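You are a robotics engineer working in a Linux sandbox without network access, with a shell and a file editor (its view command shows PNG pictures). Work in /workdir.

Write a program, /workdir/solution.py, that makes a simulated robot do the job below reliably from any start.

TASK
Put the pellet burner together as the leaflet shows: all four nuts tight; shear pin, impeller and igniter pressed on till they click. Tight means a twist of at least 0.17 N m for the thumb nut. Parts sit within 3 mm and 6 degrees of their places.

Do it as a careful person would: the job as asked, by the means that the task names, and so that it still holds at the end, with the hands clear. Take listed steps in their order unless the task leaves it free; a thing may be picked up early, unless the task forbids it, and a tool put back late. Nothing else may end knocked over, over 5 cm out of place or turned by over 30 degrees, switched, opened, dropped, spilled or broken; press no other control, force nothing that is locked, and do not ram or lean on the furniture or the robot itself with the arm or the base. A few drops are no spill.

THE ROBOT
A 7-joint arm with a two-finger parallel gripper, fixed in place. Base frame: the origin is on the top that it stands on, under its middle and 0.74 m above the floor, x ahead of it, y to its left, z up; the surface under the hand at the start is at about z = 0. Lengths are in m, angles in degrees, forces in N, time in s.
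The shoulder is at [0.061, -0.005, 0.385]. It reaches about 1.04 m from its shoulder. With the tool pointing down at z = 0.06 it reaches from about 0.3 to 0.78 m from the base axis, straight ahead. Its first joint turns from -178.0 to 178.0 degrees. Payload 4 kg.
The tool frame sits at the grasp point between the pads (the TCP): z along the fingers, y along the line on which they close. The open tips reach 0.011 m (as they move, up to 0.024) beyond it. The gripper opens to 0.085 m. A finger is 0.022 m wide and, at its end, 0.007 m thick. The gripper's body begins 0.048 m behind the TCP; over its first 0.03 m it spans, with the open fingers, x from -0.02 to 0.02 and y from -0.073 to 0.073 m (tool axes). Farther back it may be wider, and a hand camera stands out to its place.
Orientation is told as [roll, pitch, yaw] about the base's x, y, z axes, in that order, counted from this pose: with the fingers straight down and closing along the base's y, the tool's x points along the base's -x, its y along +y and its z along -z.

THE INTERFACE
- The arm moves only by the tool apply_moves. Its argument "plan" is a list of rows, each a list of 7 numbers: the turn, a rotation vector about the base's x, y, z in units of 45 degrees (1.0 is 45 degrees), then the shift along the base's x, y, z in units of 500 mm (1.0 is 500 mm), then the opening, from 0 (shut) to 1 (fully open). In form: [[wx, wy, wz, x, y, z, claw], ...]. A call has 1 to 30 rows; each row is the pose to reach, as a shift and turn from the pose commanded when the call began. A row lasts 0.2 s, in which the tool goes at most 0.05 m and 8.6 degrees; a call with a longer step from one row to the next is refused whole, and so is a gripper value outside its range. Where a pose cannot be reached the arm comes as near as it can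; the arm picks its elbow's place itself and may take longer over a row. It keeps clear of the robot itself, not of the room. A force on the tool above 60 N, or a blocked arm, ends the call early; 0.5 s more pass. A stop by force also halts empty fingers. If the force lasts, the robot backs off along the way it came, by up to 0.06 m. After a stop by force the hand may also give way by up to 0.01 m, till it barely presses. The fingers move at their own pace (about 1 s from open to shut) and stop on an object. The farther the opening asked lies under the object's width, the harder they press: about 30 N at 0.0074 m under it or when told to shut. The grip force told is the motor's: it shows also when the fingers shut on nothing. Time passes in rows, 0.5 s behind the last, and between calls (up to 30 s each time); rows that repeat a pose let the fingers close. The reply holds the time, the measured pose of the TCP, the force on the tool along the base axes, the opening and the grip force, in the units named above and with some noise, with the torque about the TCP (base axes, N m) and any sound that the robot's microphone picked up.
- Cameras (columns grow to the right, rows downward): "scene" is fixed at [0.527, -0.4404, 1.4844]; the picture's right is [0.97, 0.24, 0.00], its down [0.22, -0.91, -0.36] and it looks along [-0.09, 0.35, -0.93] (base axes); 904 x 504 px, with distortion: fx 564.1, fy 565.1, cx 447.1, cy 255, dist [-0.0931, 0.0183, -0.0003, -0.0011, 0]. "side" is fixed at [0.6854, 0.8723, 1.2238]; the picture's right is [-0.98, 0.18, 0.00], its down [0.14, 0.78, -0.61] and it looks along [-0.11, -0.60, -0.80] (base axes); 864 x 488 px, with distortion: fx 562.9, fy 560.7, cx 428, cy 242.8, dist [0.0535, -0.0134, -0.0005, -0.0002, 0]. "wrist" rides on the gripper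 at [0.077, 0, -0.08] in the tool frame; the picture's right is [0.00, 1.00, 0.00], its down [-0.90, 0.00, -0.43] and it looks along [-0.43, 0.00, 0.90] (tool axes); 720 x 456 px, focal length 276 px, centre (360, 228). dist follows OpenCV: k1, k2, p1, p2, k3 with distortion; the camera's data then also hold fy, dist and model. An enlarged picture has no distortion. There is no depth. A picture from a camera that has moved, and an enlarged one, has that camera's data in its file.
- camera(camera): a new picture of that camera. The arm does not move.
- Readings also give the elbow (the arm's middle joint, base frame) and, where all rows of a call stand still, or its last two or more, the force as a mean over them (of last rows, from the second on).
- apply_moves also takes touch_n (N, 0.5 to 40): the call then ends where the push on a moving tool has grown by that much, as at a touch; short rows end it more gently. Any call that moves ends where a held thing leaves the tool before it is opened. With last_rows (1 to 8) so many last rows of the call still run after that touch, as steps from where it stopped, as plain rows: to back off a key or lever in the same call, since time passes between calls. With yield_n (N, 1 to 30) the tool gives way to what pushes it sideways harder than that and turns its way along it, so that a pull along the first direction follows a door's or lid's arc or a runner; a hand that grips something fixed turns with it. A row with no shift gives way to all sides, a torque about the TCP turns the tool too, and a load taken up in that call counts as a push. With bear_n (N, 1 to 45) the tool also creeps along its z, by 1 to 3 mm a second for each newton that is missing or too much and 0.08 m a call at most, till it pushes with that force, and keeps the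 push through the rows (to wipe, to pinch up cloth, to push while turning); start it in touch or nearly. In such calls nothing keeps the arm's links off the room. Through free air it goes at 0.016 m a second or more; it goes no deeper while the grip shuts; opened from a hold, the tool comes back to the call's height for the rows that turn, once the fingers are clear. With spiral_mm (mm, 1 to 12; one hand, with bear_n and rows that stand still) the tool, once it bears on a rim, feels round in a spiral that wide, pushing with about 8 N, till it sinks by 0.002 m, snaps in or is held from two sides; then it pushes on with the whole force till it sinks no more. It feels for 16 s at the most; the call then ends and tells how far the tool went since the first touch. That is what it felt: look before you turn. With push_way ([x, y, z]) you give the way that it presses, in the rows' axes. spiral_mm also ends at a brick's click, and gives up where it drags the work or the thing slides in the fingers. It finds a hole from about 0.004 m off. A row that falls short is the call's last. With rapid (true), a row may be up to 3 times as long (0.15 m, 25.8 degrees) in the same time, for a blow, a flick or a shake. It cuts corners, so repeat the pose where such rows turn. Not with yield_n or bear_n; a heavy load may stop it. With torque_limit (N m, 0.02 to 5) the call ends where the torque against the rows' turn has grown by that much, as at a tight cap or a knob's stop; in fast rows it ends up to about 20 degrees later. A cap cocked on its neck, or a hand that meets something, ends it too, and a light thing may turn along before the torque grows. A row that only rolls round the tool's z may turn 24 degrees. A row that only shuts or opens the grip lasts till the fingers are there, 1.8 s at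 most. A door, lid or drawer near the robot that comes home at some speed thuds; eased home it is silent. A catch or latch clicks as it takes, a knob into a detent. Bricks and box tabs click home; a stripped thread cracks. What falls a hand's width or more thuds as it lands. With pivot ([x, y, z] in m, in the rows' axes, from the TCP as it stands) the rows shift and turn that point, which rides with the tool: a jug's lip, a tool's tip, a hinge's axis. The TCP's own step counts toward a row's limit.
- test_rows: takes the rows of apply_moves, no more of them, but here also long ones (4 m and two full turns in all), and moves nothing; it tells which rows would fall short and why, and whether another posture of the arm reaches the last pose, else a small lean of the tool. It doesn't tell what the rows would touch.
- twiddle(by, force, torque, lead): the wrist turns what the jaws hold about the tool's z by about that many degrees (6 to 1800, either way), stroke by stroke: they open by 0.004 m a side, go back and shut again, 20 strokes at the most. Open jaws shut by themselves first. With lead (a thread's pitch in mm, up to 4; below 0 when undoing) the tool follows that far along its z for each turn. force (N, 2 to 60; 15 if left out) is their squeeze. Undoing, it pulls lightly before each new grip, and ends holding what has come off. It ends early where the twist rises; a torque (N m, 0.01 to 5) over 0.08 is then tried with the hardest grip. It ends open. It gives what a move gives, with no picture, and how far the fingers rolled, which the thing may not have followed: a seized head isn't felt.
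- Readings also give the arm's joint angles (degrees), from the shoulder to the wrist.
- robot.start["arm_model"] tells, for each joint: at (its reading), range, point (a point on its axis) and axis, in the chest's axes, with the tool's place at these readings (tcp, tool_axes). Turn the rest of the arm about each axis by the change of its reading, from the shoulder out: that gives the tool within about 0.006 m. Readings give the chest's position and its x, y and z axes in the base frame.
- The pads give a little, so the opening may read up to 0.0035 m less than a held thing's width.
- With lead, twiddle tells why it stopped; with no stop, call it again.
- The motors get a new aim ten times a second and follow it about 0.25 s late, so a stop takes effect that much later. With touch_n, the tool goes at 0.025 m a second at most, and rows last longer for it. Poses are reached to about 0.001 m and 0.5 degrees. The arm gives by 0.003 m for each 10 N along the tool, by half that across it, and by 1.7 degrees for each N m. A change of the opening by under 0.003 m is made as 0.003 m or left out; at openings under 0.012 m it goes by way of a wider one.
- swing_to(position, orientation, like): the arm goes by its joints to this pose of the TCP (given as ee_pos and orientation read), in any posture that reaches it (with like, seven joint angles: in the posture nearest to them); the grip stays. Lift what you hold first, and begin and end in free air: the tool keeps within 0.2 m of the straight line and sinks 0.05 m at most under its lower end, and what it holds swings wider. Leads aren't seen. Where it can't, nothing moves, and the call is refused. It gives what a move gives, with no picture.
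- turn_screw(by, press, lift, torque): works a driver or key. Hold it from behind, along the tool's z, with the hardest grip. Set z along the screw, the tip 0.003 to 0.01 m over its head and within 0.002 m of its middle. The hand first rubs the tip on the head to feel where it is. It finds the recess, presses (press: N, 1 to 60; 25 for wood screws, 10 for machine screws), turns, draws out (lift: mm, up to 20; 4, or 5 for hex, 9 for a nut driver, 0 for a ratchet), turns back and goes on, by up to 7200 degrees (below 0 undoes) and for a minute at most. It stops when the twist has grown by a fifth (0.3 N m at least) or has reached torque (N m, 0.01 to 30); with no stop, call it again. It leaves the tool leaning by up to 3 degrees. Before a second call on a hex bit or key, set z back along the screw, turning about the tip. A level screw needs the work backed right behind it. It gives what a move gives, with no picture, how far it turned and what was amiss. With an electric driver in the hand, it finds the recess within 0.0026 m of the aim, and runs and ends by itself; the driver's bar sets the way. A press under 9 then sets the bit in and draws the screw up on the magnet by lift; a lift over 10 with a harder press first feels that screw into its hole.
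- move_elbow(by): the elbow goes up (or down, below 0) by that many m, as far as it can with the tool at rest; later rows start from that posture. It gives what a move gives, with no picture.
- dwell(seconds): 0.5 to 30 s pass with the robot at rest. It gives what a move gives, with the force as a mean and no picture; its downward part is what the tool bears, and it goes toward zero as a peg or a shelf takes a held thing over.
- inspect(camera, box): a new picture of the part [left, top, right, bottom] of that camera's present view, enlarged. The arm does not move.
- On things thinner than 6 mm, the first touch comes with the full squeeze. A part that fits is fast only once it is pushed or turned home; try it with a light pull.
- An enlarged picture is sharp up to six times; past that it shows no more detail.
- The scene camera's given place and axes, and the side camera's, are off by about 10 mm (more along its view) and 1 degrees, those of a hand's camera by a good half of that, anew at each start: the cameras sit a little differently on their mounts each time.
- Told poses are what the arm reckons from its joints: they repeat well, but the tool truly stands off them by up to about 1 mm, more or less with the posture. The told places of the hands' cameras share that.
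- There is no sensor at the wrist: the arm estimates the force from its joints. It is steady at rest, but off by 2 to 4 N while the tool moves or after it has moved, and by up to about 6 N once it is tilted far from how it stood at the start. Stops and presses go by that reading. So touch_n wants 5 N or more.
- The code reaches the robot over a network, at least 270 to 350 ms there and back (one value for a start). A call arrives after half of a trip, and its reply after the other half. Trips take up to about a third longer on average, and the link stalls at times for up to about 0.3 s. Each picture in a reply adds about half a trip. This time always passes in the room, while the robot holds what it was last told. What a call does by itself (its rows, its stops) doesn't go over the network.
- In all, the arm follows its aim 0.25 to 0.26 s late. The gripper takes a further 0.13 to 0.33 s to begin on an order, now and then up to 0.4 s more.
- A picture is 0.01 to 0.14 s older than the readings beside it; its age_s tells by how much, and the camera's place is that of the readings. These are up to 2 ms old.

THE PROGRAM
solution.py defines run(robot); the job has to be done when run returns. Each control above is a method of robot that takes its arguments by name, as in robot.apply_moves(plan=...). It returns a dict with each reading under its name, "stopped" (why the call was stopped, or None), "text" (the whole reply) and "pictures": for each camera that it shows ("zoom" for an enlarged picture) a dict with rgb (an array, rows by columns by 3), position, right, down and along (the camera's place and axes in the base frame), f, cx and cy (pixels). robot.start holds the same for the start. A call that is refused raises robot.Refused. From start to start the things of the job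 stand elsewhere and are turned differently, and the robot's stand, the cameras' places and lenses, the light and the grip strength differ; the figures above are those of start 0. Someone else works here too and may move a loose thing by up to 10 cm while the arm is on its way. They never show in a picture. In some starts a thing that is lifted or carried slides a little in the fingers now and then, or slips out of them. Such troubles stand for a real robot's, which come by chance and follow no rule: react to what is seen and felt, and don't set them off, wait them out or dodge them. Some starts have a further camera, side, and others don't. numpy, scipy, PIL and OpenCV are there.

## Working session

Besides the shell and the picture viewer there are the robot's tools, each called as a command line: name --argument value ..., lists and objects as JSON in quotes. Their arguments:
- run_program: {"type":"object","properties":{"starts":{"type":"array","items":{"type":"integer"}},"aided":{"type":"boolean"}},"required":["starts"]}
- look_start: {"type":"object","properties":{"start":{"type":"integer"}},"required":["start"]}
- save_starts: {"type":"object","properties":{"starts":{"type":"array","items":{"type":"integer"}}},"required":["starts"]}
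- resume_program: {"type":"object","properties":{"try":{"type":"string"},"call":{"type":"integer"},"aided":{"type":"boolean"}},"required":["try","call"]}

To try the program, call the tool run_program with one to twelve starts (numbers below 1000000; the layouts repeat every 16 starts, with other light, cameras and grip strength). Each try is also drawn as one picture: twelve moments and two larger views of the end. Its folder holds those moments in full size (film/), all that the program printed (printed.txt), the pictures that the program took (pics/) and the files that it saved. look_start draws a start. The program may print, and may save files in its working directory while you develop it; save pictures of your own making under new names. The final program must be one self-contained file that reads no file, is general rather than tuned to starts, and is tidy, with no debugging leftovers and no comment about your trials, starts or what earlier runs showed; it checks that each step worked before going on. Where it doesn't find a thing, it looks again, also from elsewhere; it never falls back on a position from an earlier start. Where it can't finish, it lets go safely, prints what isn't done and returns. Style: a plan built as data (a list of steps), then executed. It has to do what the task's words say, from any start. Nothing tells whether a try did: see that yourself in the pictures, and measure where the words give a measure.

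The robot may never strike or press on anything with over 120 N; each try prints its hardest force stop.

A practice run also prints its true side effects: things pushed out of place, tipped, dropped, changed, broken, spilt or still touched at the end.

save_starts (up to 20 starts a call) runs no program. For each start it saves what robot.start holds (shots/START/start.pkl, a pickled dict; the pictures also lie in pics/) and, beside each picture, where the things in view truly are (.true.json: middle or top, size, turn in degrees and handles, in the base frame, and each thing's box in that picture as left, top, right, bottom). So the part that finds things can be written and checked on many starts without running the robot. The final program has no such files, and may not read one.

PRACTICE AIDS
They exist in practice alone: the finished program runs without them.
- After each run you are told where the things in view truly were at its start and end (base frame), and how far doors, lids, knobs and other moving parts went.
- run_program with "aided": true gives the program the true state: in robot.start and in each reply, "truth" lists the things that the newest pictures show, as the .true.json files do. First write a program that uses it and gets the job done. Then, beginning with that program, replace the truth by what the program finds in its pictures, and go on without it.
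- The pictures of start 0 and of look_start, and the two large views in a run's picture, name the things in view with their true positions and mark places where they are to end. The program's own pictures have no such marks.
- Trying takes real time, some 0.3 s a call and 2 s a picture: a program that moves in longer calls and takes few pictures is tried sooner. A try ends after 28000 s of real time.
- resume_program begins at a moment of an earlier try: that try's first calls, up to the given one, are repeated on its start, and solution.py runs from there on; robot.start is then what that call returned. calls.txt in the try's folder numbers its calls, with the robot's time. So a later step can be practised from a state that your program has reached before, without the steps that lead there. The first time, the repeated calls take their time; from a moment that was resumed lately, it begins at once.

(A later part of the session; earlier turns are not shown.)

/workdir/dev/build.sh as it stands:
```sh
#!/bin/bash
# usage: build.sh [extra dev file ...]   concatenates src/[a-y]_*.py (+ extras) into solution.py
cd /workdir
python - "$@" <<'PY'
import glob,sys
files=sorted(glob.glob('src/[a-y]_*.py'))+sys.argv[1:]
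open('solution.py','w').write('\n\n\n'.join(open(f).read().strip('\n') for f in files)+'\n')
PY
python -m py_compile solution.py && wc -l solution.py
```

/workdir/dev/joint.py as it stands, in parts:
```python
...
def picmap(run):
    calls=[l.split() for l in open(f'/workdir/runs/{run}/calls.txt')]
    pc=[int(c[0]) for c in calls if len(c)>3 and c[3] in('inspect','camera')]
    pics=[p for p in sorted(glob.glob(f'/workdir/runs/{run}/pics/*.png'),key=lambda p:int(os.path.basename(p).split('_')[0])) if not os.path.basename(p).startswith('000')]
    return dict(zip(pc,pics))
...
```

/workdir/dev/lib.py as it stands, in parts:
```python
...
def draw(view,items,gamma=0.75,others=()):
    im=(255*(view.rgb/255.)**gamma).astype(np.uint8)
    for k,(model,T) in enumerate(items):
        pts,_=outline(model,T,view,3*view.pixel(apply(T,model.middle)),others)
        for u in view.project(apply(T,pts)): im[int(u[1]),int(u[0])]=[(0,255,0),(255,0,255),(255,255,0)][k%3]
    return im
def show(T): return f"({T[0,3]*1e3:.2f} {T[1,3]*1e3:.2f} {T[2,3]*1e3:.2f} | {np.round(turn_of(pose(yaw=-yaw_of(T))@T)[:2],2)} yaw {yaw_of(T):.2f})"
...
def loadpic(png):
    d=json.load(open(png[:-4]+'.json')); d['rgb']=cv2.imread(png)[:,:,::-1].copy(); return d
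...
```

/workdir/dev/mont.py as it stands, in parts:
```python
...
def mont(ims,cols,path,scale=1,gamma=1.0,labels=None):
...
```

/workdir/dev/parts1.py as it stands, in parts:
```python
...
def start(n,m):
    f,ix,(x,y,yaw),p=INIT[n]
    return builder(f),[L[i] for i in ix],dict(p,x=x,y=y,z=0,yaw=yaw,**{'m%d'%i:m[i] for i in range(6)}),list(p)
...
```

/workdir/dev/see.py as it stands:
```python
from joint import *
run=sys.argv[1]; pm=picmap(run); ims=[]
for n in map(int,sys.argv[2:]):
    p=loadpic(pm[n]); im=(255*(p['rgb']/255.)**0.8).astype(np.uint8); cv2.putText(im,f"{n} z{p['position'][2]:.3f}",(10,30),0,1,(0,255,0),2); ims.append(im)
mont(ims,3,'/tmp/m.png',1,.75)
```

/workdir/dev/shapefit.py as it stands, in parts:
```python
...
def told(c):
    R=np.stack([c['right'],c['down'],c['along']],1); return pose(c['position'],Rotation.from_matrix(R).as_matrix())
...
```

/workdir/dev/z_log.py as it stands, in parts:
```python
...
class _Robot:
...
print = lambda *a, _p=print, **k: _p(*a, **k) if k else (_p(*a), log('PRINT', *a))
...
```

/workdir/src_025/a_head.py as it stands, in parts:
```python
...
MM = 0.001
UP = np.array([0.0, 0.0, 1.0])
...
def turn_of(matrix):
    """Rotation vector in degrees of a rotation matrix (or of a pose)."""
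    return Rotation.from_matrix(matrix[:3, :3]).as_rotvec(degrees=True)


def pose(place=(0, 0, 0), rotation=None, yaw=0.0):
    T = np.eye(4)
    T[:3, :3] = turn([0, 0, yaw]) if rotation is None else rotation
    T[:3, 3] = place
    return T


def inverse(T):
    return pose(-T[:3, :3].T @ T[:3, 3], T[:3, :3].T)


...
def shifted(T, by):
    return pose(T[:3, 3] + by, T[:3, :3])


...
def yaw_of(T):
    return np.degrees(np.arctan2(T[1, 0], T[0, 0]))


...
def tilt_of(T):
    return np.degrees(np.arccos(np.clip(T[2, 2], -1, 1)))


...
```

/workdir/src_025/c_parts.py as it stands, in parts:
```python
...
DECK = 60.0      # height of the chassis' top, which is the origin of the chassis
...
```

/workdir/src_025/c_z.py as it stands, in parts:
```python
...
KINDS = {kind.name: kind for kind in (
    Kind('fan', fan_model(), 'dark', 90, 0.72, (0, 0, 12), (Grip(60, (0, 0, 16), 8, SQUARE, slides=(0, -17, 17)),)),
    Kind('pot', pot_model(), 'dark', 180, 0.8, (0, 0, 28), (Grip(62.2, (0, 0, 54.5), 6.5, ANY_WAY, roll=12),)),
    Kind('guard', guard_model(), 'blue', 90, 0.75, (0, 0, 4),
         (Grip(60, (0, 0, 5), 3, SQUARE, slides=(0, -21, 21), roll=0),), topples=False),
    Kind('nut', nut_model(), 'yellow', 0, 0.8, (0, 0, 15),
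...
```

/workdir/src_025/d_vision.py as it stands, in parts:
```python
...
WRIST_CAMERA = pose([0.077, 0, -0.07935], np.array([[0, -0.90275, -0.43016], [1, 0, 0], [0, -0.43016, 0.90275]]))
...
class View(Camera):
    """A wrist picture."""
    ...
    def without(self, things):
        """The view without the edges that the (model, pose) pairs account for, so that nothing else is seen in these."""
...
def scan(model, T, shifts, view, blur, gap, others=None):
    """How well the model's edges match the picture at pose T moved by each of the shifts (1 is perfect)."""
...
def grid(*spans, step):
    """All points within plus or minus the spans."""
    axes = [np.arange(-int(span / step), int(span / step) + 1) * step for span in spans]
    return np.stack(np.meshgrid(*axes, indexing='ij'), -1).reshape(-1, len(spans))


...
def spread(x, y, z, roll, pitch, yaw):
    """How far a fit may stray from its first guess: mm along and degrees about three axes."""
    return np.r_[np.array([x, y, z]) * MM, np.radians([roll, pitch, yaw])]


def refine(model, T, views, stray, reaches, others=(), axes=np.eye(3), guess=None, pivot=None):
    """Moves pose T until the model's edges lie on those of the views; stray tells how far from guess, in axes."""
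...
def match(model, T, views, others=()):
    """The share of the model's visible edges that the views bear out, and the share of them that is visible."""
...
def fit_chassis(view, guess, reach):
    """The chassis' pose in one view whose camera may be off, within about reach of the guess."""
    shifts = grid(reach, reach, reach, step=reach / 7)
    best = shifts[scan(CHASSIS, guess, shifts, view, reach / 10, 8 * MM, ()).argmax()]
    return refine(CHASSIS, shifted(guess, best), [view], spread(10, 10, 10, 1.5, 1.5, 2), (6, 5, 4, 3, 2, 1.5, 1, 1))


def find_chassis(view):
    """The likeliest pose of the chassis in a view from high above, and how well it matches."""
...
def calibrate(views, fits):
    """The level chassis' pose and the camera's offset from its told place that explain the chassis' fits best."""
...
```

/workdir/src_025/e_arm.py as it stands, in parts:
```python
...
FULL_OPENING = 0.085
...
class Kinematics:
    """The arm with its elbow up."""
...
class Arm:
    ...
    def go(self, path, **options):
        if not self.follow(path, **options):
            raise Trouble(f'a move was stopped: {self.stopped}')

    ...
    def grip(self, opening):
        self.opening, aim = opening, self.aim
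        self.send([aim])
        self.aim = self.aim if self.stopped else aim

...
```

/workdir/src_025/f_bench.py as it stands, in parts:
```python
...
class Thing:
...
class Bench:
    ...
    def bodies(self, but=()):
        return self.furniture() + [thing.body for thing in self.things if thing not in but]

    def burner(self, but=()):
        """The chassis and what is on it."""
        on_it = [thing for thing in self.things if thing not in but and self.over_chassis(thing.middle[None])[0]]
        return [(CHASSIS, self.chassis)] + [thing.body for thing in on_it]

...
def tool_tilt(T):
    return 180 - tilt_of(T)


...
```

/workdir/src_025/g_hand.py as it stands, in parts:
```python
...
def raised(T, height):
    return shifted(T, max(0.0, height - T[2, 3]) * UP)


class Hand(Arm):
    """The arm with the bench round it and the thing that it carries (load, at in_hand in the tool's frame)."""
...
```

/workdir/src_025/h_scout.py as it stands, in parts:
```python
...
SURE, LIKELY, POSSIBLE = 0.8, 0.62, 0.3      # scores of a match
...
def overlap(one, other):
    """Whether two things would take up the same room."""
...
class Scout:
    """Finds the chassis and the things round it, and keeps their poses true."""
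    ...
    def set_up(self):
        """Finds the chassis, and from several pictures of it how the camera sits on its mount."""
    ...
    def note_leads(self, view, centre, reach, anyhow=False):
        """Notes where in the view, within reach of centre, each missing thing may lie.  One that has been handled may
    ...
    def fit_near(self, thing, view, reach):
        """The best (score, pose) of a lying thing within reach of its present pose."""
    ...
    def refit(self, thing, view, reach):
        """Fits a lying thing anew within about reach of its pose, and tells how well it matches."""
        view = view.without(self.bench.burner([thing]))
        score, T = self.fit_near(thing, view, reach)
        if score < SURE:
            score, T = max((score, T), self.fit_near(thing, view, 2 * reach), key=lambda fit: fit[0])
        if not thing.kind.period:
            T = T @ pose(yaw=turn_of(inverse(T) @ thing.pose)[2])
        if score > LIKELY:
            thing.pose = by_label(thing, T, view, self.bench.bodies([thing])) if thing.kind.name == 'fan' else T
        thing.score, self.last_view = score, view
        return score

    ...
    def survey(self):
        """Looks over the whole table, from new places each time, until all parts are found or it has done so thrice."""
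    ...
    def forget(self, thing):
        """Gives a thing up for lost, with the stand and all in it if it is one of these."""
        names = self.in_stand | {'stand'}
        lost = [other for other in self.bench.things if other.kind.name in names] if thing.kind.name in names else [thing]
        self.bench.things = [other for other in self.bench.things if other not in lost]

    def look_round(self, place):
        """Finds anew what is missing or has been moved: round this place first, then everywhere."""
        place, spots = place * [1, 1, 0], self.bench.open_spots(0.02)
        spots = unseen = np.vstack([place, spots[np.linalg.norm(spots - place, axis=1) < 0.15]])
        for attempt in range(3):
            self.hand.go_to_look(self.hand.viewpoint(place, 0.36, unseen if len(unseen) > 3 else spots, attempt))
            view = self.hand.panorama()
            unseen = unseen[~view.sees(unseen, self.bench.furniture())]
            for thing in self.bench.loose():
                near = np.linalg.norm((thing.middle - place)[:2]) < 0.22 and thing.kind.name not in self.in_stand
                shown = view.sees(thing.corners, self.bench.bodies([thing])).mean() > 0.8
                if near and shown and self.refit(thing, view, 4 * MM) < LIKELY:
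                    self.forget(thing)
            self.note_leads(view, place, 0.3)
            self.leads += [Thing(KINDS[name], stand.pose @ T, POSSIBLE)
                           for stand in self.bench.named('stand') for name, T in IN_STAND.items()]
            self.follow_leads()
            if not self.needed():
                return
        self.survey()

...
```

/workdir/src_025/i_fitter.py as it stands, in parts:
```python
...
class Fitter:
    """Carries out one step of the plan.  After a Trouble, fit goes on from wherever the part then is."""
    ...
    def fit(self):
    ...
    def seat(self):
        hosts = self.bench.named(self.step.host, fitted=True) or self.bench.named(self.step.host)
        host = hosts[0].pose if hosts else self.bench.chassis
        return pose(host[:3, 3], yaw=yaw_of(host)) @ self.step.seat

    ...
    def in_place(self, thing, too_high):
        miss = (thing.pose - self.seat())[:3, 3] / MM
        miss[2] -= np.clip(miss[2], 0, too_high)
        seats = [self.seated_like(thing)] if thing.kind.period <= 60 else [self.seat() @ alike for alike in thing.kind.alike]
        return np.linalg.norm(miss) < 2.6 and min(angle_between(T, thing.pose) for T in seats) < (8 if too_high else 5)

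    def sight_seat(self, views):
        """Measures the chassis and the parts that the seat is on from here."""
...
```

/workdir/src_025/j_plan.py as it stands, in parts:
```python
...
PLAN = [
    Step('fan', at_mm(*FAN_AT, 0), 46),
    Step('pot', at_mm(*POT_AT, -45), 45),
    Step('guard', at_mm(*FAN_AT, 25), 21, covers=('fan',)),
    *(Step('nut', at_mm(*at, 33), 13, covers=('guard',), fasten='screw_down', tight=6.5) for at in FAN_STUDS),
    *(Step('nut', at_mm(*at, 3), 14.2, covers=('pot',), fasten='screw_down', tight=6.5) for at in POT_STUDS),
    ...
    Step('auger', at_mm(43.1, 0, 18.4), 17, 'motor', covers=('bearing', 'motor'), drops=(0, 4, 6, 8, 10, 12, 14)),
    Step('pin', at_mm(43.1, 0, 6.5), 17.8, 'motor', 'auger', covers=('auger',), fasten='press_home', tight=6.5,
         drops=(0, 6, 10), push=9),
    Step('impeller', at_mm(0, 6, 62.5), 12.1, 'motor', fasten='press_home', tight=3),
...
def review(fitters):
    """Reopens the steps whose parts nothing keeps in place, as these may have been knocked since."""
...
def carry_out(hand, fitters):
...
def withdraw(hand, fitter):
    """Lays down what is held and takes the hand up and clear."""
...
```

View /tmp/m.png

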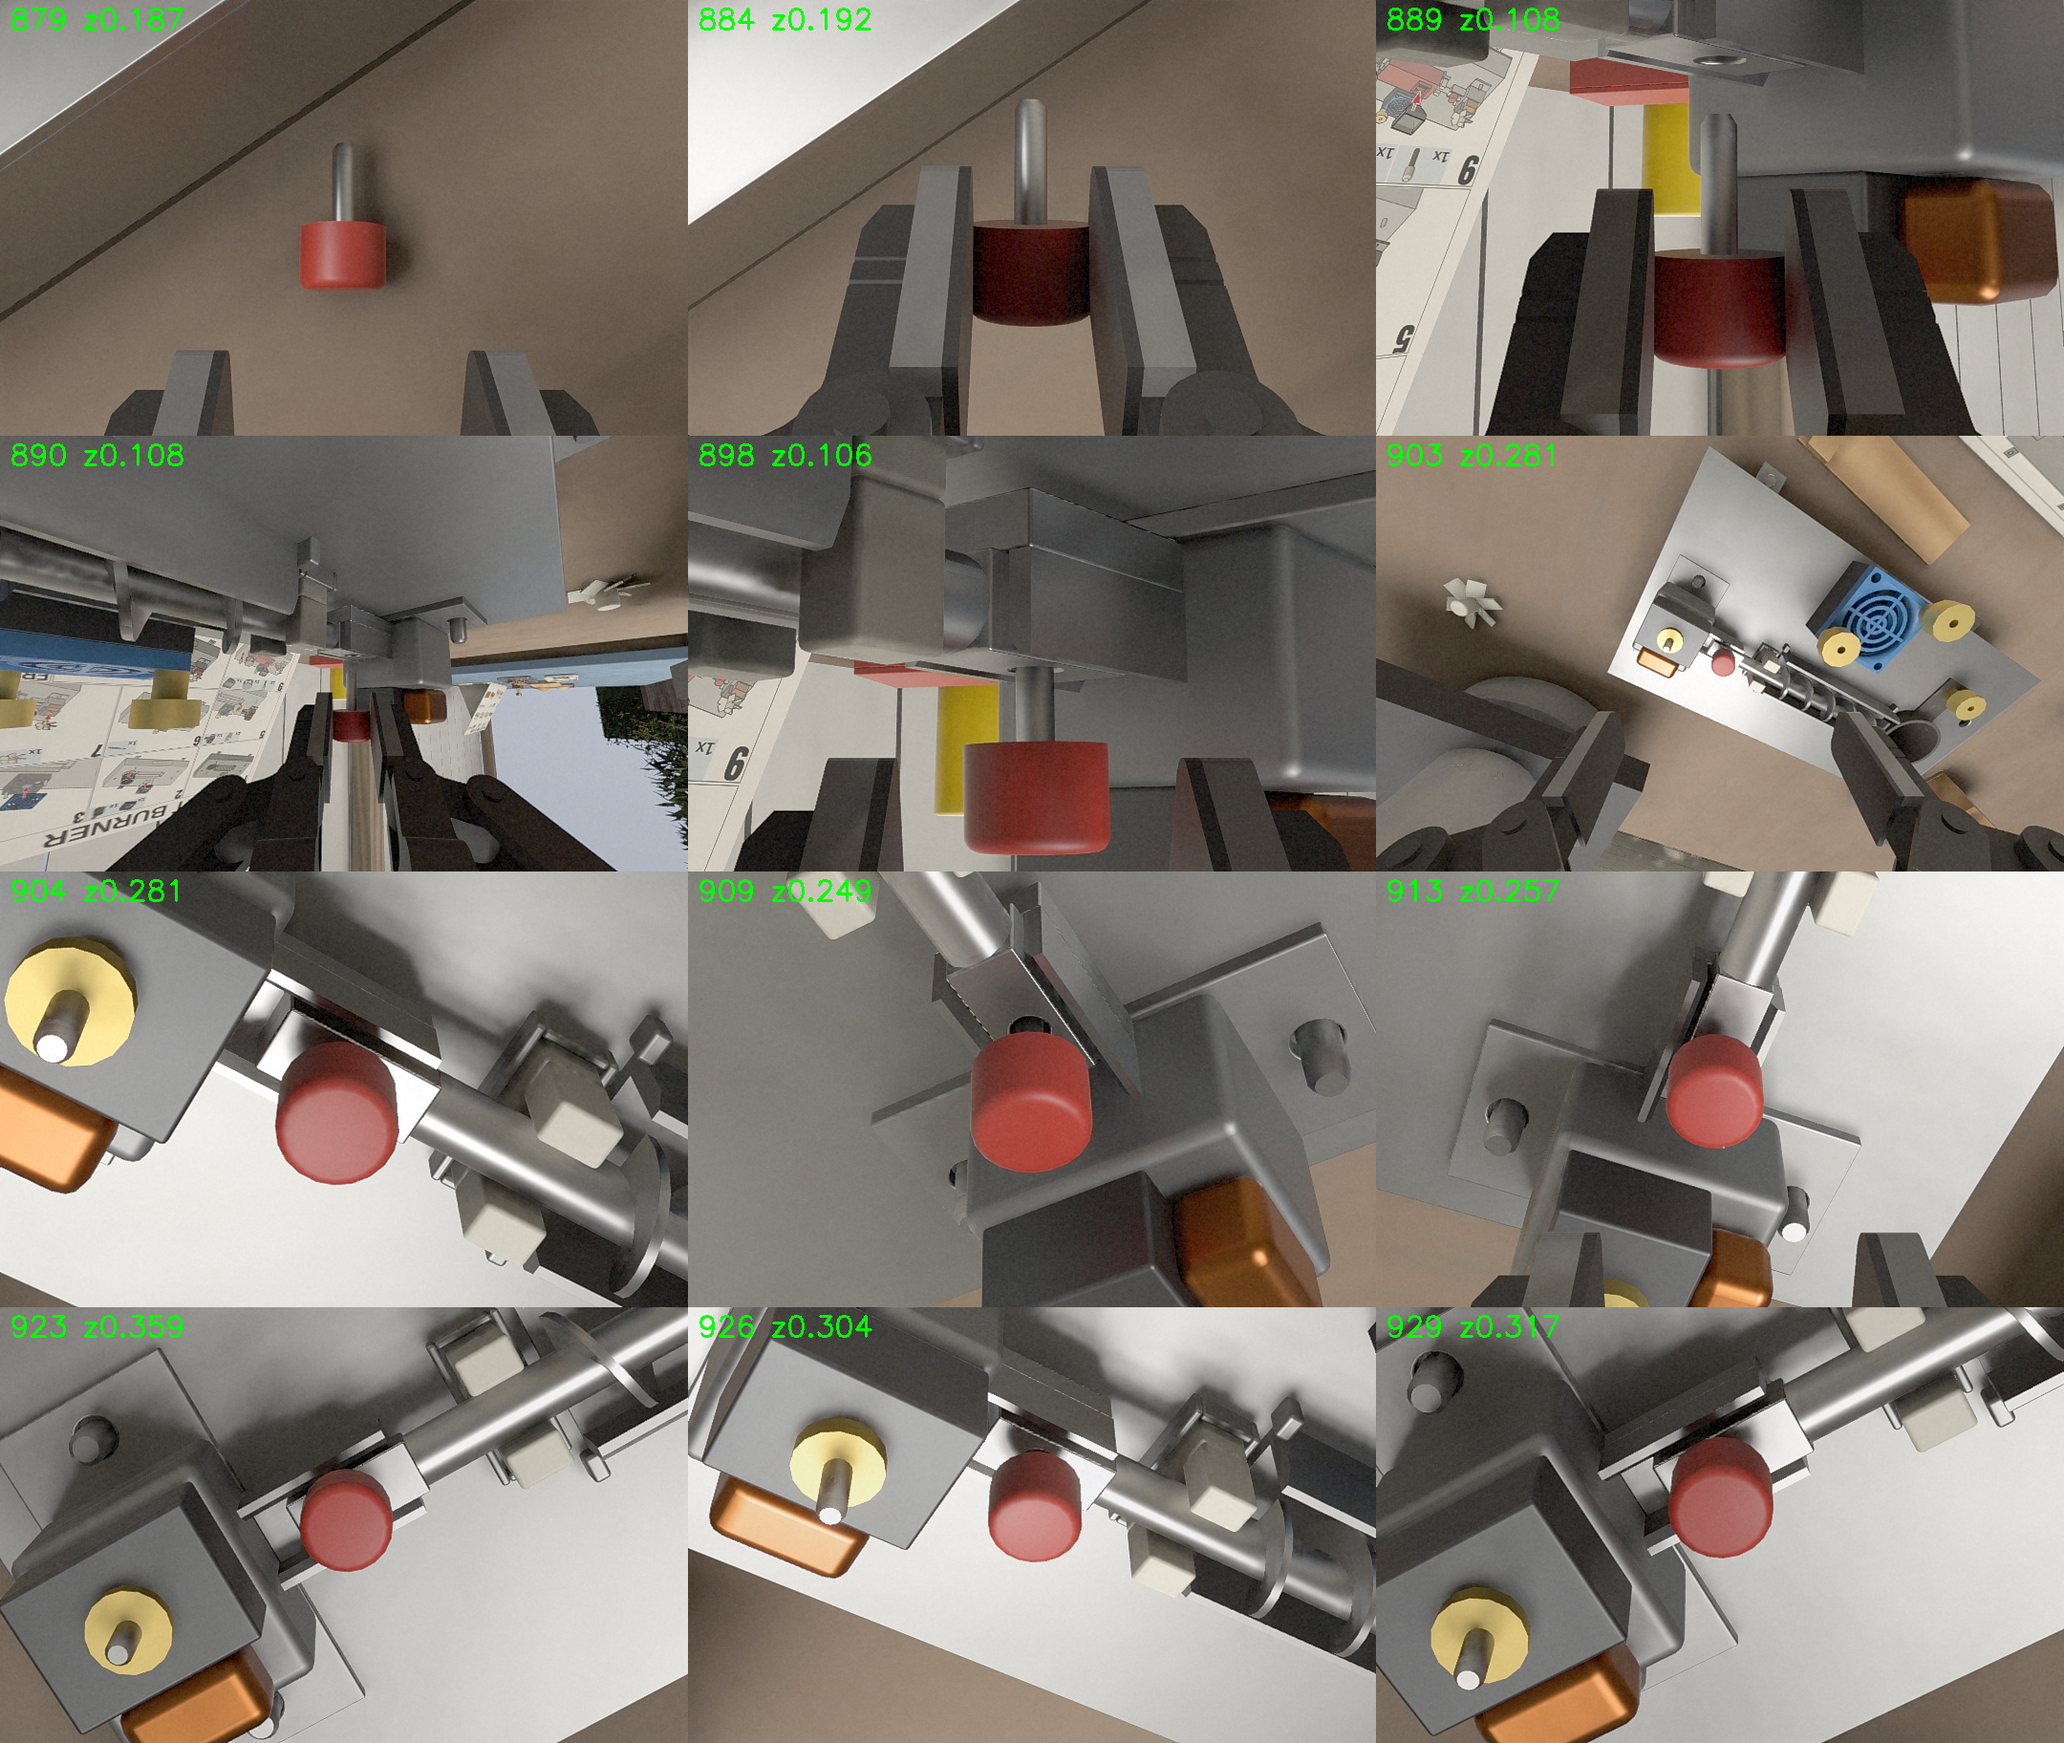

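```bash
cd /workdir/dev; cat > t79.py <<'E'
from joint import *
def calib(run):
    pm=picmap(run); ks=sorted(pm)[:4]; V=[View(loadpic(pm[k]),np.eye(4),0.085) for k in ks]
    ch,sc=find_chassis(V[0]); g=pose([*ch[:2,3],DECK*MM],yaw=yaw_of(ch))
    return calibrate(V,[fit_chassis(v,g,0.028) for v in V])
def rebuilt(run,k,upto):
    ch,mount=calib(run); st=pickle.load(open(f'/workdir/shots/{k%16}/start.pkl','rb')); kin=Kinematics(st)
    h=Hand.__new__(Hand); h.bench=b=Bench(kin,ch); h.kinematics=kin; h.load=None; h.mount=mount; h.width=h.opening=0.085
    s=Scout(h); s.bench=b; s.in_stand={'igniter'}
    for step in PLAN:
        f=Fitter(s,step)
        if step.part==upto: return h,s,f
        th=Thing(KINDS[step.part],f.seat()); th.seated=inverse(ch)@th.pose; b.things.append(th)
if __name__=='__main__':
    run='025_start79'; h,s,f=rebuilt(run,79,'pin'); b=s.bench; pm=picmap(run); print(show(b.chassis),h.mount[:3,3]*1e3,turn_of(h.mount))
    K=KINDS['pin']; V=lambda n,w=0.085: View(loadpic(pm[n]),h.mount,w)
    for n,w in ((898,.028),(904,.085),(909,.085),(910,.085),(913,.05),(923,.085),(926,.085),(929,.085),(932,.085)):
        if n in (904,): f.sight_seat([V(903)])
        view=V(n,w); th=Thing(K,f.seat()); others=b.bodies(); lifts=np.arange(-2,12,0.7)[:,None]*MM*UP; g=th.pose
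        sc=scan(K.model,g,lifts,view,MM,K.model.radius/25,others)-8*abs(lifts[:,2]-0.6*6.5*MM)
        T=refine(K.model,shifted(g,lifts[sc.argmax()]),[view],spread(.7,.7,1.5,1,1,2),(2.5,1.8,1.2,.8,.8),others); th.pose=T
        print(n,'check',round(match(K.model,T,[view],others)[0]/K.usual,2),((T-f.seat())[:3,3]*1e3).round(1),round(tilt_of(T),1),f.in_place(th,6.5),end=' | ')
        b.things.append(th); r=s.refit(th,view,8*MM); b.things.remove(th)
        print('refit',round(r,2),((th.pose-f.seat())[:3,3]*1e3).round(1),round(tilt_of(th.pose),1),np.round(match(K.model,th.pose,[view],others),2),'overlap',[o.kind.name for o in b.things if overlap(th,o)])
E
python t79.py
```

```text
(297.66 -230.78 60.00 | [0. 0.] yaw -90.15) [-3.591  0.05   7.747] [-0.209  0.09   0.092]
898 check 1.13 [-0.1 -0.5  9.4] 0.5 False | refit 1.14 [-0.5 -1.   9.3] 0.8 [0.94 0.8 ] overlap []
904 check 1.13 [0.2 0.  9.2] 0.6 False | refit 1.07 [ 0.6 -0.1  9.5] 1.3 [0.93 0.91] overlap []
909 check 1.12 [ 0.4 -0.5 10.3] 0.1 False | refit 1.02 [ 0.3 -1.2 10.8] 0.6 [0.92 0.82] overlap []Traceback (most recent call last):
  File "/workdir/dev/t79.py", line 19, in <module>
    view=V(n,w); th=Thing(K,f.seat()); others=b.bodies(); lifts=np.arange(-2,12,0.7)[:,None]*MM*UP; g=th.pose
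  File "/workdir/dev/t79.py", line 16, in <lambda>
    K=KINDS['pin']; V=lambda n,w=0.085: View(loadpic(pm[n]),h.mount,w)
                                                     ~~^^^
KeyError: 910
```

```bash
cd /workdir/dev; sed -i 's/(909,.085),(910,.085)/(908,.085),(909,.085)/' t79.py; python t79.py; sed -n 910,1000p ../runs/025_start79/calls.txt | awk '{printf "%s:%s:%s ", $1,$2,substr($4,1,5)}' | fold -w 200
```

```text
(297.66 -230.78 60.00 | [0. 0.] yaw -90.15) [-3.591  0.05   7.747] [-0.209  0.09   0.092]
898 check 1.13 [-0.1 -0.5  9.4] 0.5 False | refit 1.14 [-0.5 -1.   9.3] 0.8 [0.94 0.8 ] overlap []
904 check 1.13 [0.2 0.  9.2] 0.6 False | refit 1.07 [ 0.6 -0.1  9.5] 1.3 [0.93 0.91] overlap []
908 check 1.12 [ 0.5 -0.6 10.3] 0.2 False | refit 1.02 [ 0.3 -1.3 10.8] 0.7 [0.92 0.82] overlap []
909 check 1.12 [ 0.4 -0.5 10.3] 0.1 False | refit 1.02 [ 0.3 -1.2 10.8] 0.6 [0.92 0.82] overlap []
913 check 1.12 [ 0.9 -0.3 10.6] 0.5 False | refit 0.37 [ 0.9 -0.3 10.6] 0.5 [0.92 0.89] overlap []
923 check 1.11 [0.3 0.2 8.6] 1.1 True | refit 1.06 [ 0.6 -0.3  8.9] 2.5 [0.92 1.  ] overlap []
926 check 1.14 [ 0.4 -0.2  9.2] 0.4 False | refit 1.1 [ 0.4 -0.5  9.6] 1.7 [0.94 0.83] overlap []
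929 check 1.09 [ 0.3 -0.   8.9] 0.8 True | refit 1.05 [ 0.7 -0.7  9.4] 2.2 [0.9  0.94] overlap []
932 check 0.0 [0.  0.  3.6] 0.0 True | refit 0.0 [0.  0.  3.6] 0.0 [0. 0.] overlap ['auger']
910:1819.0:swing 911:1820.0:apply 912:1822.0:apply 913:1822.3:inspe 914:1825.1:swing 915:1826.2:apply 916:1828.0:apply 917:1828.3:inspe 918:1828.8:inspe 919:1829.2:inspe 920:1829.7:inspe 921:1832.2:sw
ing 922:1833.3:apply 923:1833.6:inspe 924:1836.5:swing 925:1837.5:apply 926:1837.9:inspe 927:1840.9:swing 928:1842.0:apply 929:1842.3:inspe 930:1846.6:swing 931:1847.7:apply 932:1847.9:inspe 933:1853.
0:swing 934:1854.0:apply 935:1854.4:inspe 936:1854.8:inspe 937:1855.2:inspe 938:1855.7:inspe 939:1861.8:swing 940:1862.7:apply 941:1863.0:inspe 942:1866.0:swing 943:1867.1:apply 944:1867.5:inspe 945:1
870.5:swing 946:1871.4:apply 947:1871.8:inspe 948:1874.0:swing 949:1875.1:apply 950:1875.4:inspe 951:1880.6:swing 952:1881.6:apply 953:1881.9:inspe 954:1885.6:swing 955:1886.6:apply 956:1886.9:inspe 9
57:1887.3:inspe 958:1887.8:inspe 959:1888.2:inspe 960:1892.9:swing 961:1893.9:apply 962:1894.3:inspe 963:1897.1:swing 964:1898.1:apply 965:1898.5:inspe 966:1901.4:swing 967:1904.0:swing 968:1905.0:app
ly 969:1905.3:inspe 970:1909.4:swing 971:1910.4:apply 972:1910.7:inspe 973:1911.2:inspe 974:1911.7:inspe 975:1912.2:inspe 976:1914.3:swing 977:1915.4:apply 978:1915.7:inspe 979:1916.1:inspe 980:1916.6
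:inspe 981:1917.0:inspe 982:1920.3:swing 983:1921.3:apply 984:1921.7:inspe 985:1922.1:inspe 986:1922.6:inspe 987:1923.1:inspe 988:1926.1:swing 989:1928.9:swing 990:1930.0:apply 991:1930.3:inspe 992:19
30.8:inspe 993:1931.2:inspe 994:1931.6:inspe 995:1934.4:swing 996:1935.5:apply 997:1935.8:inspe 998:1936.3:inspe 999:1936.8:inspe 1000:1937.2:inspe 
```

```bash
cd /workdir/dev; cat > t79b.py <<'E'
from t79 import *
run='025_start79'; h,s,f=rebuilt(run,79,'pin'); b=s.bench; pm=picmap(run); K=KINDS['pin']; V=lambda n,w=0.085: View(loadpic(pm[n]),h.mount,w)
rel=lambda T:(((T-f.seat())[:3,3]*1e3).round(1),round(tilt_of(T),1))
th=Thing(K,shifted(f.seat(),[0,0,.0095])); b.things.append(th)
v=V(913,.04).without(b.burner([th])); others=b.bodies([th]); print('true in wiped view',match(K.model,th.pose,[v],others))
for reach in (12,24):
    shifts=grid(reach*MM,reach*MM,0,step=1.5*MM); sc=scan(K.model,th.pose,shifts,v,1.2*MM,K.model.radius/20,others); print(reach,shifts[sc.argmax()]*1e3,sc.max(),sc[len(sc)//2])
    r=s.fit_near(th,v,reach*MM); print(r[0],rel(r[1]))
b.things.remove(th)
P=[loadpic(pm[k]) for k in range(917,921)]
pv=View({**P[0],'rgb':np.vstack([np.hstack([P[0]['rgb'],P[1]['rgb']]),np.hstack([P[2]['rgb'],P[3]['rgb']])])},h.mount,.085)
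s.handled={'pin'}; s.missing=lambda:[K]; s.note_leads(pv,f.seat()[:3,3]*[1,1,0],0.3)
leads=sorted(s.leads,key=lambda l:-l.score)
for l in leads:
    print('lead',round(l.score,2),rel(l.pose),[o.kind.name for o in b.things if overlap(l,o)],end=' -> ')
    for n in (923,926,929):
        t=Thing(K,l.pose); r=s.refit(t,V(n),8*MM); print(n,round(r,2),rel(t.pose),end='; ')
    print()
ims=[draw(V(n),[(K.model,shifted(f.seat(),[0,0,.0095]))]) for n in (913,932,941,944,947,950)]; mont(ims,3,'/tmp/m.png',.8,.9)
E
python t79b.py
```

```text
true in wiped view (np.float64(0.710927169273616), np.float64(0.898936170212766))
12 [-3.   7.5  0. ] 0.3933499 0.31637898
0.4558962067891133 (array([-2. ,  7.2, 10.2]), np.float64(1.7))
24 [-3.   7.5  0. ] 0.3933499 0.31637898
0.4558962067891133 (array([-2. ,  7.2, 10.2]), np.float64(1.7))
lead 0.5 (array([-1.6,  1.5, 54.9]), np.float64(177.3)) [] -> 923 0.73 (array([-2.2,  1.9, 54.7]), np.float64(175.3)); 926 0.58 (array([-1.6,  1.5, 54.9]), np.float64(177.3)); 929 0.7 (array([-1.7,  1.3, 55.7]), np.float64(176.2)); 
lead 0.45 (array([-0.7,  0.3, 58.5]), np.float64(177.7)) [] -> 923 0.71 (array([-1.8,  1.6, 56.2]), np.float64(175.7)); 926 0.57 (array([-0.7,  0.3, 58.5]), np.float64(177.7)); 929 0.69 (array([-1.3,  1.1, 56.7]), np.float64(176.4)); 
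lead 0.36 (array([24.4, 14.8, 54.1]), np.float64(87.2)) [] -> 923 0.45 (array([24.4, 14.8, 54.1]), np.float64(87.2)); 926 0.57 (array([24.4, 14.8, 54.1]), np.float64(87.2)); 929 0.4 (array([24.4, 14.8, 54.1]), np.float64(87.2)); 
lead 0.35 (array([-19.5,  17. ,  37.2]), np.float64(95.3)) [] -> 923 0.4 (array([-19.5,  17. ,  37.2]), np.float64(95.3)); 926 0.74 (array([-19.6, -11.8,  34.2]), np.float64(89.0)); 929 0.42 (array([-19.5,  17. ,  37.2]), np.float64(95.3)); 
lead 0.26 (array([-30.8,  19.7,   2. ]), np.float64(85.6)) [] -> 923 0.27 (array([-30.8,  19.7,   2. ]), np.float64(85.6)); 926 0.24 (array([-30.8,  19.7,   2. ]), np.float64(85.6)); 929 0.43 (array([-30.8,  19.7,   2. ]), np.float64(85.6)); 
```

```bash
cd /workdir; dev/ed.sh <<'E'
sub('src/h_scout.py','''        if score < SURE:
            score, T = max((score, T), self.fit_near(thing, view, 2 * reach), key=lambda fit: fit[0])
''','''        for other in (1.5 * MM, 2 * reach):
            if score < SURE:
                score, T = max((score, T), self.fit_near(thing, view, other), key=lambda fit: fit[0])
''')
sub('src/h_scout.py','''        self.forget(thing)
        self.look_round(thing.middle)
''','''        self.forget(thing)
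        self.leads.append(Thing(thing.kind, thing.pose, POSSIBLE))
        self.look_round(thing.middle)
''')
sub('src/j_plan.py','''fasten='press_home', tight=6.5,
         drops''','''fasten='press_home', tight=10,
         drops''')
E
cd dev; python t79.py; python t67.py | cut -c1-170; grep -n "tight" ../src/i_fitter.py
```

```text
(297.66 -230.78 60.00 | [0. 0.] yaw -90.15) [-3.591  0.05   7.747] [-0.209  0.09   0.092]
898 check 1.13 [-0.1 -0.5  9.4] 0.5 False | refit 1.14 [-0.5 -1.   9.3] 0.8 [0.94 0.8 ] overlap []
904 check 1.13 [0.2 0.  9.2] 0.6 False | refit 1.07 [ 0.6 -0.1  9.5] 1.3 [0.93 0.91] overlap []
908 check 1.12 [ 0.5 -0.6 10.3] 0.2 False | refit 1.02 [ 0.3 -1.3 10.8] 0.7 [0.92 0.82] overlap []
909 check 1.12 [ 0.4 -0.5 10.3] 0.1 False | refit 1.02 [ 0.3 -1.2 10.8] 0.6 [0.92 0.82] overlap []
913 check 1.12 [ 0.9 -0.3 10.6] 0.5 False | refit 0.92 [ 1.3 -1.1 11.4] 1.4 [0.93 0.89] overlap []
923 check 1.11 [0.3 0.2 8.6] 1.1 True | refit 1.06 [ 0.6 -0.3  8.9] 2.5 [0.92 1.  ] overlap []
926 check 1.14 [ 0.4 -0.2  9.2] 0.4 False | refit 1.1 [ 0.4 -0.5  9.6] 1.7 [0.94 0.83] overlap []
929 check 1.09 [ 0.3 -0.   8.9] 0.8 True | refit 1.05 [ 0.7 -0.7  9.4] 2.2 [0.9  0.94] overlap []
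932 check 0.0 [0.  0.  3.6] 0.0 True | refit 0.0 [0.  0.  3.6] 0.0 [0. 0.] overlap ['auger']
66 851 0.74 from (537.89 64.12 58.19 | [12.24 -0.5 ] yaw 132.30) -> 0.26 (537.89 64.12 58.19 | [12.24 -0.5 ] yaw 132.30) 2.3
66 863 0.72 from (553.44 76.05 60.09 | [61.79  1.32] yaw 135.54) -> 0.57 (553.44 76.05 60.09 | [61.79  1.32] yaw 135.54) 3.5
66 867 0.68 from (550.17 106.63 54.55 | [-101.94    4.2 ] yaw 135.06) -> 0.86 (561.30 101.63 22.11 | [-105.37    2.39] yaw 135.01) 4.5
66 871 0.38 from (481.70 174.20 29.80 | [-161.      0.53] yaw -42.78) -> 1.06 (560.08 87.76 13.94 | [164.4   -0.02] yaw 135.65) 1.6
66 882 1.06 from (536.51 118.61 14.89 | [0.2  0.42] yaw 135.90) -> 1.06 (560.53 88.03 14.23 | [164.77   0.  ] yaw 135.75) 0.8
66 886 0.99 from (560.53 88.08 14.12 | [164.62   0.  ] yaw 135.70) -> 0.99 (559.99 87.78 13.65 | [163.77  -0.01] yaw 135.75) 0.9
67 757 1.08 from (407.26 -433.06 11.95 | [ 0.64 -0.98] yaw -108.40) -> 1.1 (408.16 -434.31 14.12 | [15.13 -0.19] yaw -108.58) 0.7
67 757 1.08 from (405.02 -431.81 8.31 | [ 0.32 -0.57] yaw -105.52) -> 1.11 (408.16 -434.30 14.12 | [15.08 -0.19] yaw -108.58) 0.7
67 767 1.10 from (408.19 -434.24 14.18 | [15.03 -0.18] yaw -108.66) -> 1.0 (407.56 -434.76 14.13 | [13.43 -0.43] yaw -108.62) 0.6
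67 786 0.72 from (482.70 -428.02 17.43 | [ 0.37 -0.24] yaw -124.64) -> 1.2 (474.97 -427.86 14.91 | [48.33  0.12] yaw -123.15) 1.5
67 790 0.61 from (479.10 -431.30 18.10 | [89.7  1.9] yaw -123.01) -> 1.16 (474.78 -427.68 14.60 | [47.55  0.07] yaw -123.16) 1.4
67 800 0.66 from (467.90 -443.41 16.30 | [0.11 0.54] yaw -121.76) -> 1.21 (474.84 -427.74 14.79 | [47.86  0.13] yaw -123.13) 1.4
67 804 1.15 from (473.99 -437.36 15.44 | [-159.22    0.02] yaw -122.63) -> 1.15 (475.26 -427.81 14.27 | [46.74 -0.04] yaw -123.12) 0.7
68 722 1.13 from (420.09 -43.10 14.13 | [12.95 -0.03] yaw 80.17) -> 1.13 (420.36 -43.15 14.09 | [15.31  0.04] yaw 80.24) 0.8
68 729 0.52 from (420.00 -43.10 48.90 | [15.3 -0. ] yaw 80.20) -> 0.19 (420.00 -43.10 48.90 | [15.3 -0. ] yaw 80.20) 2.0
68 743 1.17 from (416.90 -40.81 16.66 | [-0.92  1.12] yaw 81.10) -> 1.17 (416.31 -41.10 14.53 | [-13.21   0.14] yaw 80.89) 0.7
8:CORNER_RISE = 1.2 * MM     # by which the corners of a tight nut push the pads apart
37:        waiting = [thing for thing in self.bench.named(step.part) if self.in_place(thing, step.tight)]
44:            self.check(thing, step.tight)
355:        return self.height_of(load) <= release.drop + step.tight + 2
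435:        self.check(nut, 0 if stops == 2 else self.step.tight)
437:            raise Trouble('the nut does not come tight')
```

```bash
cd /workdir; cat > dev/z_resume.py <<'E'
_first_run = run
def run(robot):
    if robot.start['t'] < 100:
        return _first_run(robot)
    robot = _Robot(robot)
    hand = Hand(robot); scout = Scout(hand); fitters = [Fitter(scout, step) for step in PLAN]
    hand.go([raised(hand.aim, 0.25)]); hand.grip(FULL_OPENING)
    scout.set_up(); b = scout.bench; scout.in_stand = {'igniter'}
    for f in fitters:
        th = Thing(KINDS[f.step.part], f.seat()); b.things.append(th)
        if f.step.part == 'pin':
            th.pose = shifted(th.pose, 9 * MM * UP); break
        th.seated = inverse(b.chassis) @ th.pose; f.fitted = th
    scout.survey()
    carry_out(hand, fitters); review(fitters); carry_out(hand, fitters); print('done'); withdraw(hand, fitters[0])
E
dev/build.sh dev/z_log.py dev/z_resume.py
```

```text
2575 solution.py
```

resume_program --try "025_start79" --call 902

```text
start 79: the program ran to its end; ended at 2099 s after 179 calls; force stops 0; side effects: none; picture: runs/026_start79/film.png
truly, at the start (base frame, m): fire pot middle [0.355, -0.493, 0.03], turned -92.0 degrees; flame spreader middle [0.163, -0.45, 0.023], turned 165.0 degrees; combustion fan middle [0.386, 0.19, 0.013], turned -8.0 degrees; fan guard middle [0.202, 0.265, 0.004], turned 84.0 degrees; auger motor middle [0.296, 0.016, 0.037], turned -88.0 degrees; nylon bearing middle [0.416, 0.036, 0.014], turned 134.0 degrees; auger middle [0.457, -0.208, 0.02], turned -95.0 degrees; auger cover middle [0.506, 0.136, 0.024], turned -24.0 degrees; pellet funnel middle [0.409, -0.585, 0.023], turned -175.0 degrees; thumb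 nut middle [0.042, -0.631, 0.012], turned 17.0 degrees; thumb nut middle [0.406, -0.663, 0.012], turned 61.0 degrees; thumb nut middle [0.48, -0.415, 0.012], turned -17.0 degrees; thumb nut middle [0.289, -0.724, 0.012], turned 22.0 degrees; igniter rod middle [0.216, -0.534, 0.046], turned -103.0 degrees; cooling impeller middle [0.169, 0.105, 0.011], turned -121.0 degrees; shear pin middle [0.207, -0.573, 0.054], turned -103.0 degrees
truly, at the end (base frame, m): fire pot middle [0.28, -0.342, 0.044], turned 90.0 degrees; flame spreader middle [0.28, -0.343, 0.089], turned -175.0 degrees; combustion fan middle [0.358, -0.21, 0.072], turned 0.0 degrees; fan guard middle [0.358, -0.21, 0.089], turned 0.0 degrees; auger motor middle [0.281, -0.101, 0.097], turned -90.0 degrees; nylon bearing middle [0.28, -0.166, 0.074], turned 90.0 degrees; auger middle [0.28, -0.209, 0.078], turned -91.0 degrees; auger cover middle [0.281, -0.242, 0.084], turned -90.0 degrees; pellet funnel middle [0.281, -0.209, 0.12], turned -90.0 degrees; thumb nut middle [0.333, -0.186, 0.104], turned 39.0 degrees; thumb nut middle [0.383, -0.234, 0.104], turned 36.0 degrees; thumb nut middle [0.218, -0.342, 0.074], turned 61.0 degrees; thumb nut middle [0.342, -0.342, 0.074], turned -34.0 degrees; igniter rod middle [0.325, -0.388, 0.05], turned -90.0 degrees; cooling impeller middle [0.287, -0.084, 0.133], turned -180.0 degrees; shear pin middle [0.281, -0.127, 0.083], turned 80.0 degrees
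done
```

```bash
cd /workdir; dev/build.sh; cd dev; grep -n "press_home\|check sits pin\|snap\b" ../runs/026_start79/log.txt | head -8 | cut -c1-220; python - <<'E'
from joint import *
run='025_start73'; calls=[l.split() for l in open(f'/workdir/runs/{run}/calls.txt')]
pm=picmap(run)
pairs=[int(a[0]) for a,b in zip(calls,calls[1:]) if a[3]=='inspect' and b[3]=='camera']
out=[]
for n in pairs:
    p=loadpic(pm[n]); told=pose(p['position'],np.stack([p['right'],p['down'],p['along']],1)); T=told@inverse(WRIST_CAMERA)
    out.append(f"{n}:{(T[:3,3]*1e3).round(1)}t{tool_tilt(T):.0f}")
print('\n'.join(' '.join(out[i:i+4]) for i in range(0,len(out),4)))
E
```

```text
2486 solution.py
27:[48 1880s] FIT pin snap 48
32:[54 1888s] check sits pin 1.15 (-102.5 -17.6 15.5 | [ 0.4 -0.4] -0.1) d[0.13 0.03 9.08] r[-0.41 -0.35  0.  ]  
38:[60 1903s]    . apply_moves 16 {'touch_n': 31} p [ 273.  -132.4  122.4] F [ 2. -1.  8.] Mz 0.11 w 0.0 g 17 q [-24  32   3 140  16  11  41] STOP heard: snap | stopped in row 13: touch
41:[62 1906s] press_home  
42:[62 1906s] FIT impeller snap 62
66:[84 1946s]    . apply_moves 12 {'touch_n': 22} p [286.4 -84.2 159.9] F [ 1. -1.  2.] Mz 0.24 w 16.0 g 26 q [-20  35   0 121   0  49   1] STOP heard: snap | stopped in row 7: touch
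69:[86 1948s] FIT cover snap 86
94:[108 1984s] FIT igniter snap 108
72:[360.9 -62.4 141.2]t2 97:[ 278.7 -192.8  135.9]t5 100:[ 279.8 -192.6  135.9]t5 126:[363.3 -59.9 137.1]t8
135:[362.5 -62.  137.3]t8 143:[360.7 -62.3 137. ]t9 152:[361.1 -62.1 136.6]t8 160:[360.1 -56.7 135.9]t8
185:[331.8 -38.5 147.2]t2 188:[333.9 -37.6 148.3]t2 197:[333.9 -37.5 148.3]t3 388:[381.  -86.7 148. ]t0
395:[382.9 -85.4 147.7]t0 567:[ 347.8 -197.1  121.3]t21 716:[ 220.8 -187.3  124.8]t16 723:[ 222.1 -188.2  124.1]t16
729:[ 222.8 -189.4  123.6]t15 735:[ 222.8 -190.1  122.6]t15 746:[ 222.9 -191.6  123.5]t15 753:[ 222.7 -191.4  124.1]t14
761:[ 222.1 -191.7  123.3]t14 770:[ 221.6 -191.   123.6]t14 802:[ 218.5 -196.4  120.2]t8 809:[ 218.8 -195.4  119. ]t8
818:[ 220.3 -193.7  119.8]t8 953:[284.8 -15.9 109.7]t8 960:[282.7 -15.9 109.1]t9 966:[282.1 -15.8 109.4]t8
975:[282.7 -16.7 108.8]t10 985:[282.4 -15.8 108.9]t10 994:[282.1 -16.6 109. ]t10 1003:[282.5 -16.9 109. ]t10
1010:[282.  -16.2 108.4]t10 1043:[285.1 -15.8 110.5]t26 1066:[282.   71.3 126. ]t16 1072:[281.2  71.7 127. ]t16
1078:[282.2  71.5 126.2]t16 1087:[281.2  71.7 126.7]t16 1094:[281.6  71.7 127.1]t16 1100:[281.3  71.8 126.4]t17
1109:[281.1  72.1 126.7]t16 1116:[281.7  71.4 126.4]t16 1145:[282.9  65.4 132.3]t8 1194:[283.  -70.3 134.1]t5
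1219:[280.   17.3 140.7]t12 1228:[279.7  17.4 139.4]t12 1235:[279.   17.7 139.4]t12 1241:[278.6  16.9 139.4]t12
1254:[280.8  16.7 140. ]t12 1263:[281.4  18.  139. ]t12 1269:[281.4  17.4 139.6]t12 1305:[286.9  63.1 177.8]t2
1308:[287.6  66.  178.3]t2 1330:[276.8 -93.7 143.9]t12 1333:[279.7 -93.8 143.3]t12 1353:[ 325.3 -239.3  145.2]t0
1375:[ 280.5 -193.8  132.1]t3 1397:[282.1 -55.4 166.7]t5
```

```bash
cd /workdir/dev; sed -n '953,1020p;1043,1050p;1066,1090p;1145,1152p' ../runs/025_start73/calls.txt | awk 'BEGIN{p=0}{printf "%s:%.1f:%s ", $1,$2-p,substr($4,1,3); p=$2}' | fold -w 200; python see.py 025_start73 126 143 160 723 753 809 960 1003 1043 1072 1109 1145; cat ../runs/025_start73/pics/000_wrist.json | head -c 600
```

```text
953:1812.1:ins 954:0.6:cam 955:1.3:app 956:1.0:app 957:1.3:app 958:1.1:app 959:1.1:app 960:0.3:ins 961:0.7:cam 962:1.2:app 963:1.5:app 964:1.0:app 965:1.0:app 966:0.4:ins 967:0.7:cam 968:1.2:app 969:1
.0:app 970:1.1:app 971:1.0:app 972:1.4:app 973:1.0:app 974:1.1:app 975:0.3:ins 976:0.6:cam 977:1.2:app 978:1.1:app 979:1.0:app 980:1.0:app 981:1.5:app 982:1.0:app 983:3.1:app 984:3.0:app 985:0.3:ins 9
86:0.7:cam 987:1.3:app 988:1.0:app 989:1.0:app 990:1.0:app 991:1.5:app 992:1.1:app 993:1.0:app 994:0.4:ins 995:0.6:cam 996:1.2:app 997:1.1:app 998:1.0:app 999:1.1:app 1000:1.4:app 1001:1.0:app 1002:1.
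1:app 1003:0.3:ins 1004:0.7:cam 1005:1.2:app 1006:1.1:app 1007:1.2:app 1008:1.1:app 1009:1.1:app 1010:0.4:ins 1011:0.5:cam 1012:1.3:app 1013:1.1:app 1014:1.0:app 1015:1.0:app 1016:1.3:app 1017:1.1:app
 1018:3.0:app 1019:3.7:swi 1020:3.0:swi 1043:37.0:ins 1044:0.6:cam 1045:1.3:app 1046:1.0:app 1047:1.8:app 1048:1.6:app 1049:1.3:app 1050:0.4:ins 1066:29.8:ins 1067:0.7:cam 1068:1.2:app 1069:1.5:app 10
70:1.0:app 1071:1.1:app 1072:0.3:ins 1073:0.7:cam 1074:1.3:app 1075:1.5:app 1076:1.0:app 1077:1.1:app 1078:0.3:ins 1079:0.7:cam 1080:1.2:app 1081:1.1:app 1082:1.0:app 1083:1.1:app 1084:1.3:app 1085:1.
1:app 1086:1.0:app 1087:0.3:ins 1088:0.7:cam 1089:1.2:app 1090:1.6:app 1145:79.5:ins 1146:0.7:cam 1147:1.3:app 1148:1.1:app 1149:1.0:app 1150:1.2:app 1151:2.6:app 1152:1.4:app {"position": [0.467, -0.0064, 0.4315], "right": [-0.0008, 1.0, 0.0011], "down": [0.9028, 0.0003, 0.43], "along": [0.43, 0.0013, -0.9028], "f": 276.1, "cx": 360.0, "cy": 228.0, "age_s": 0.021}
```

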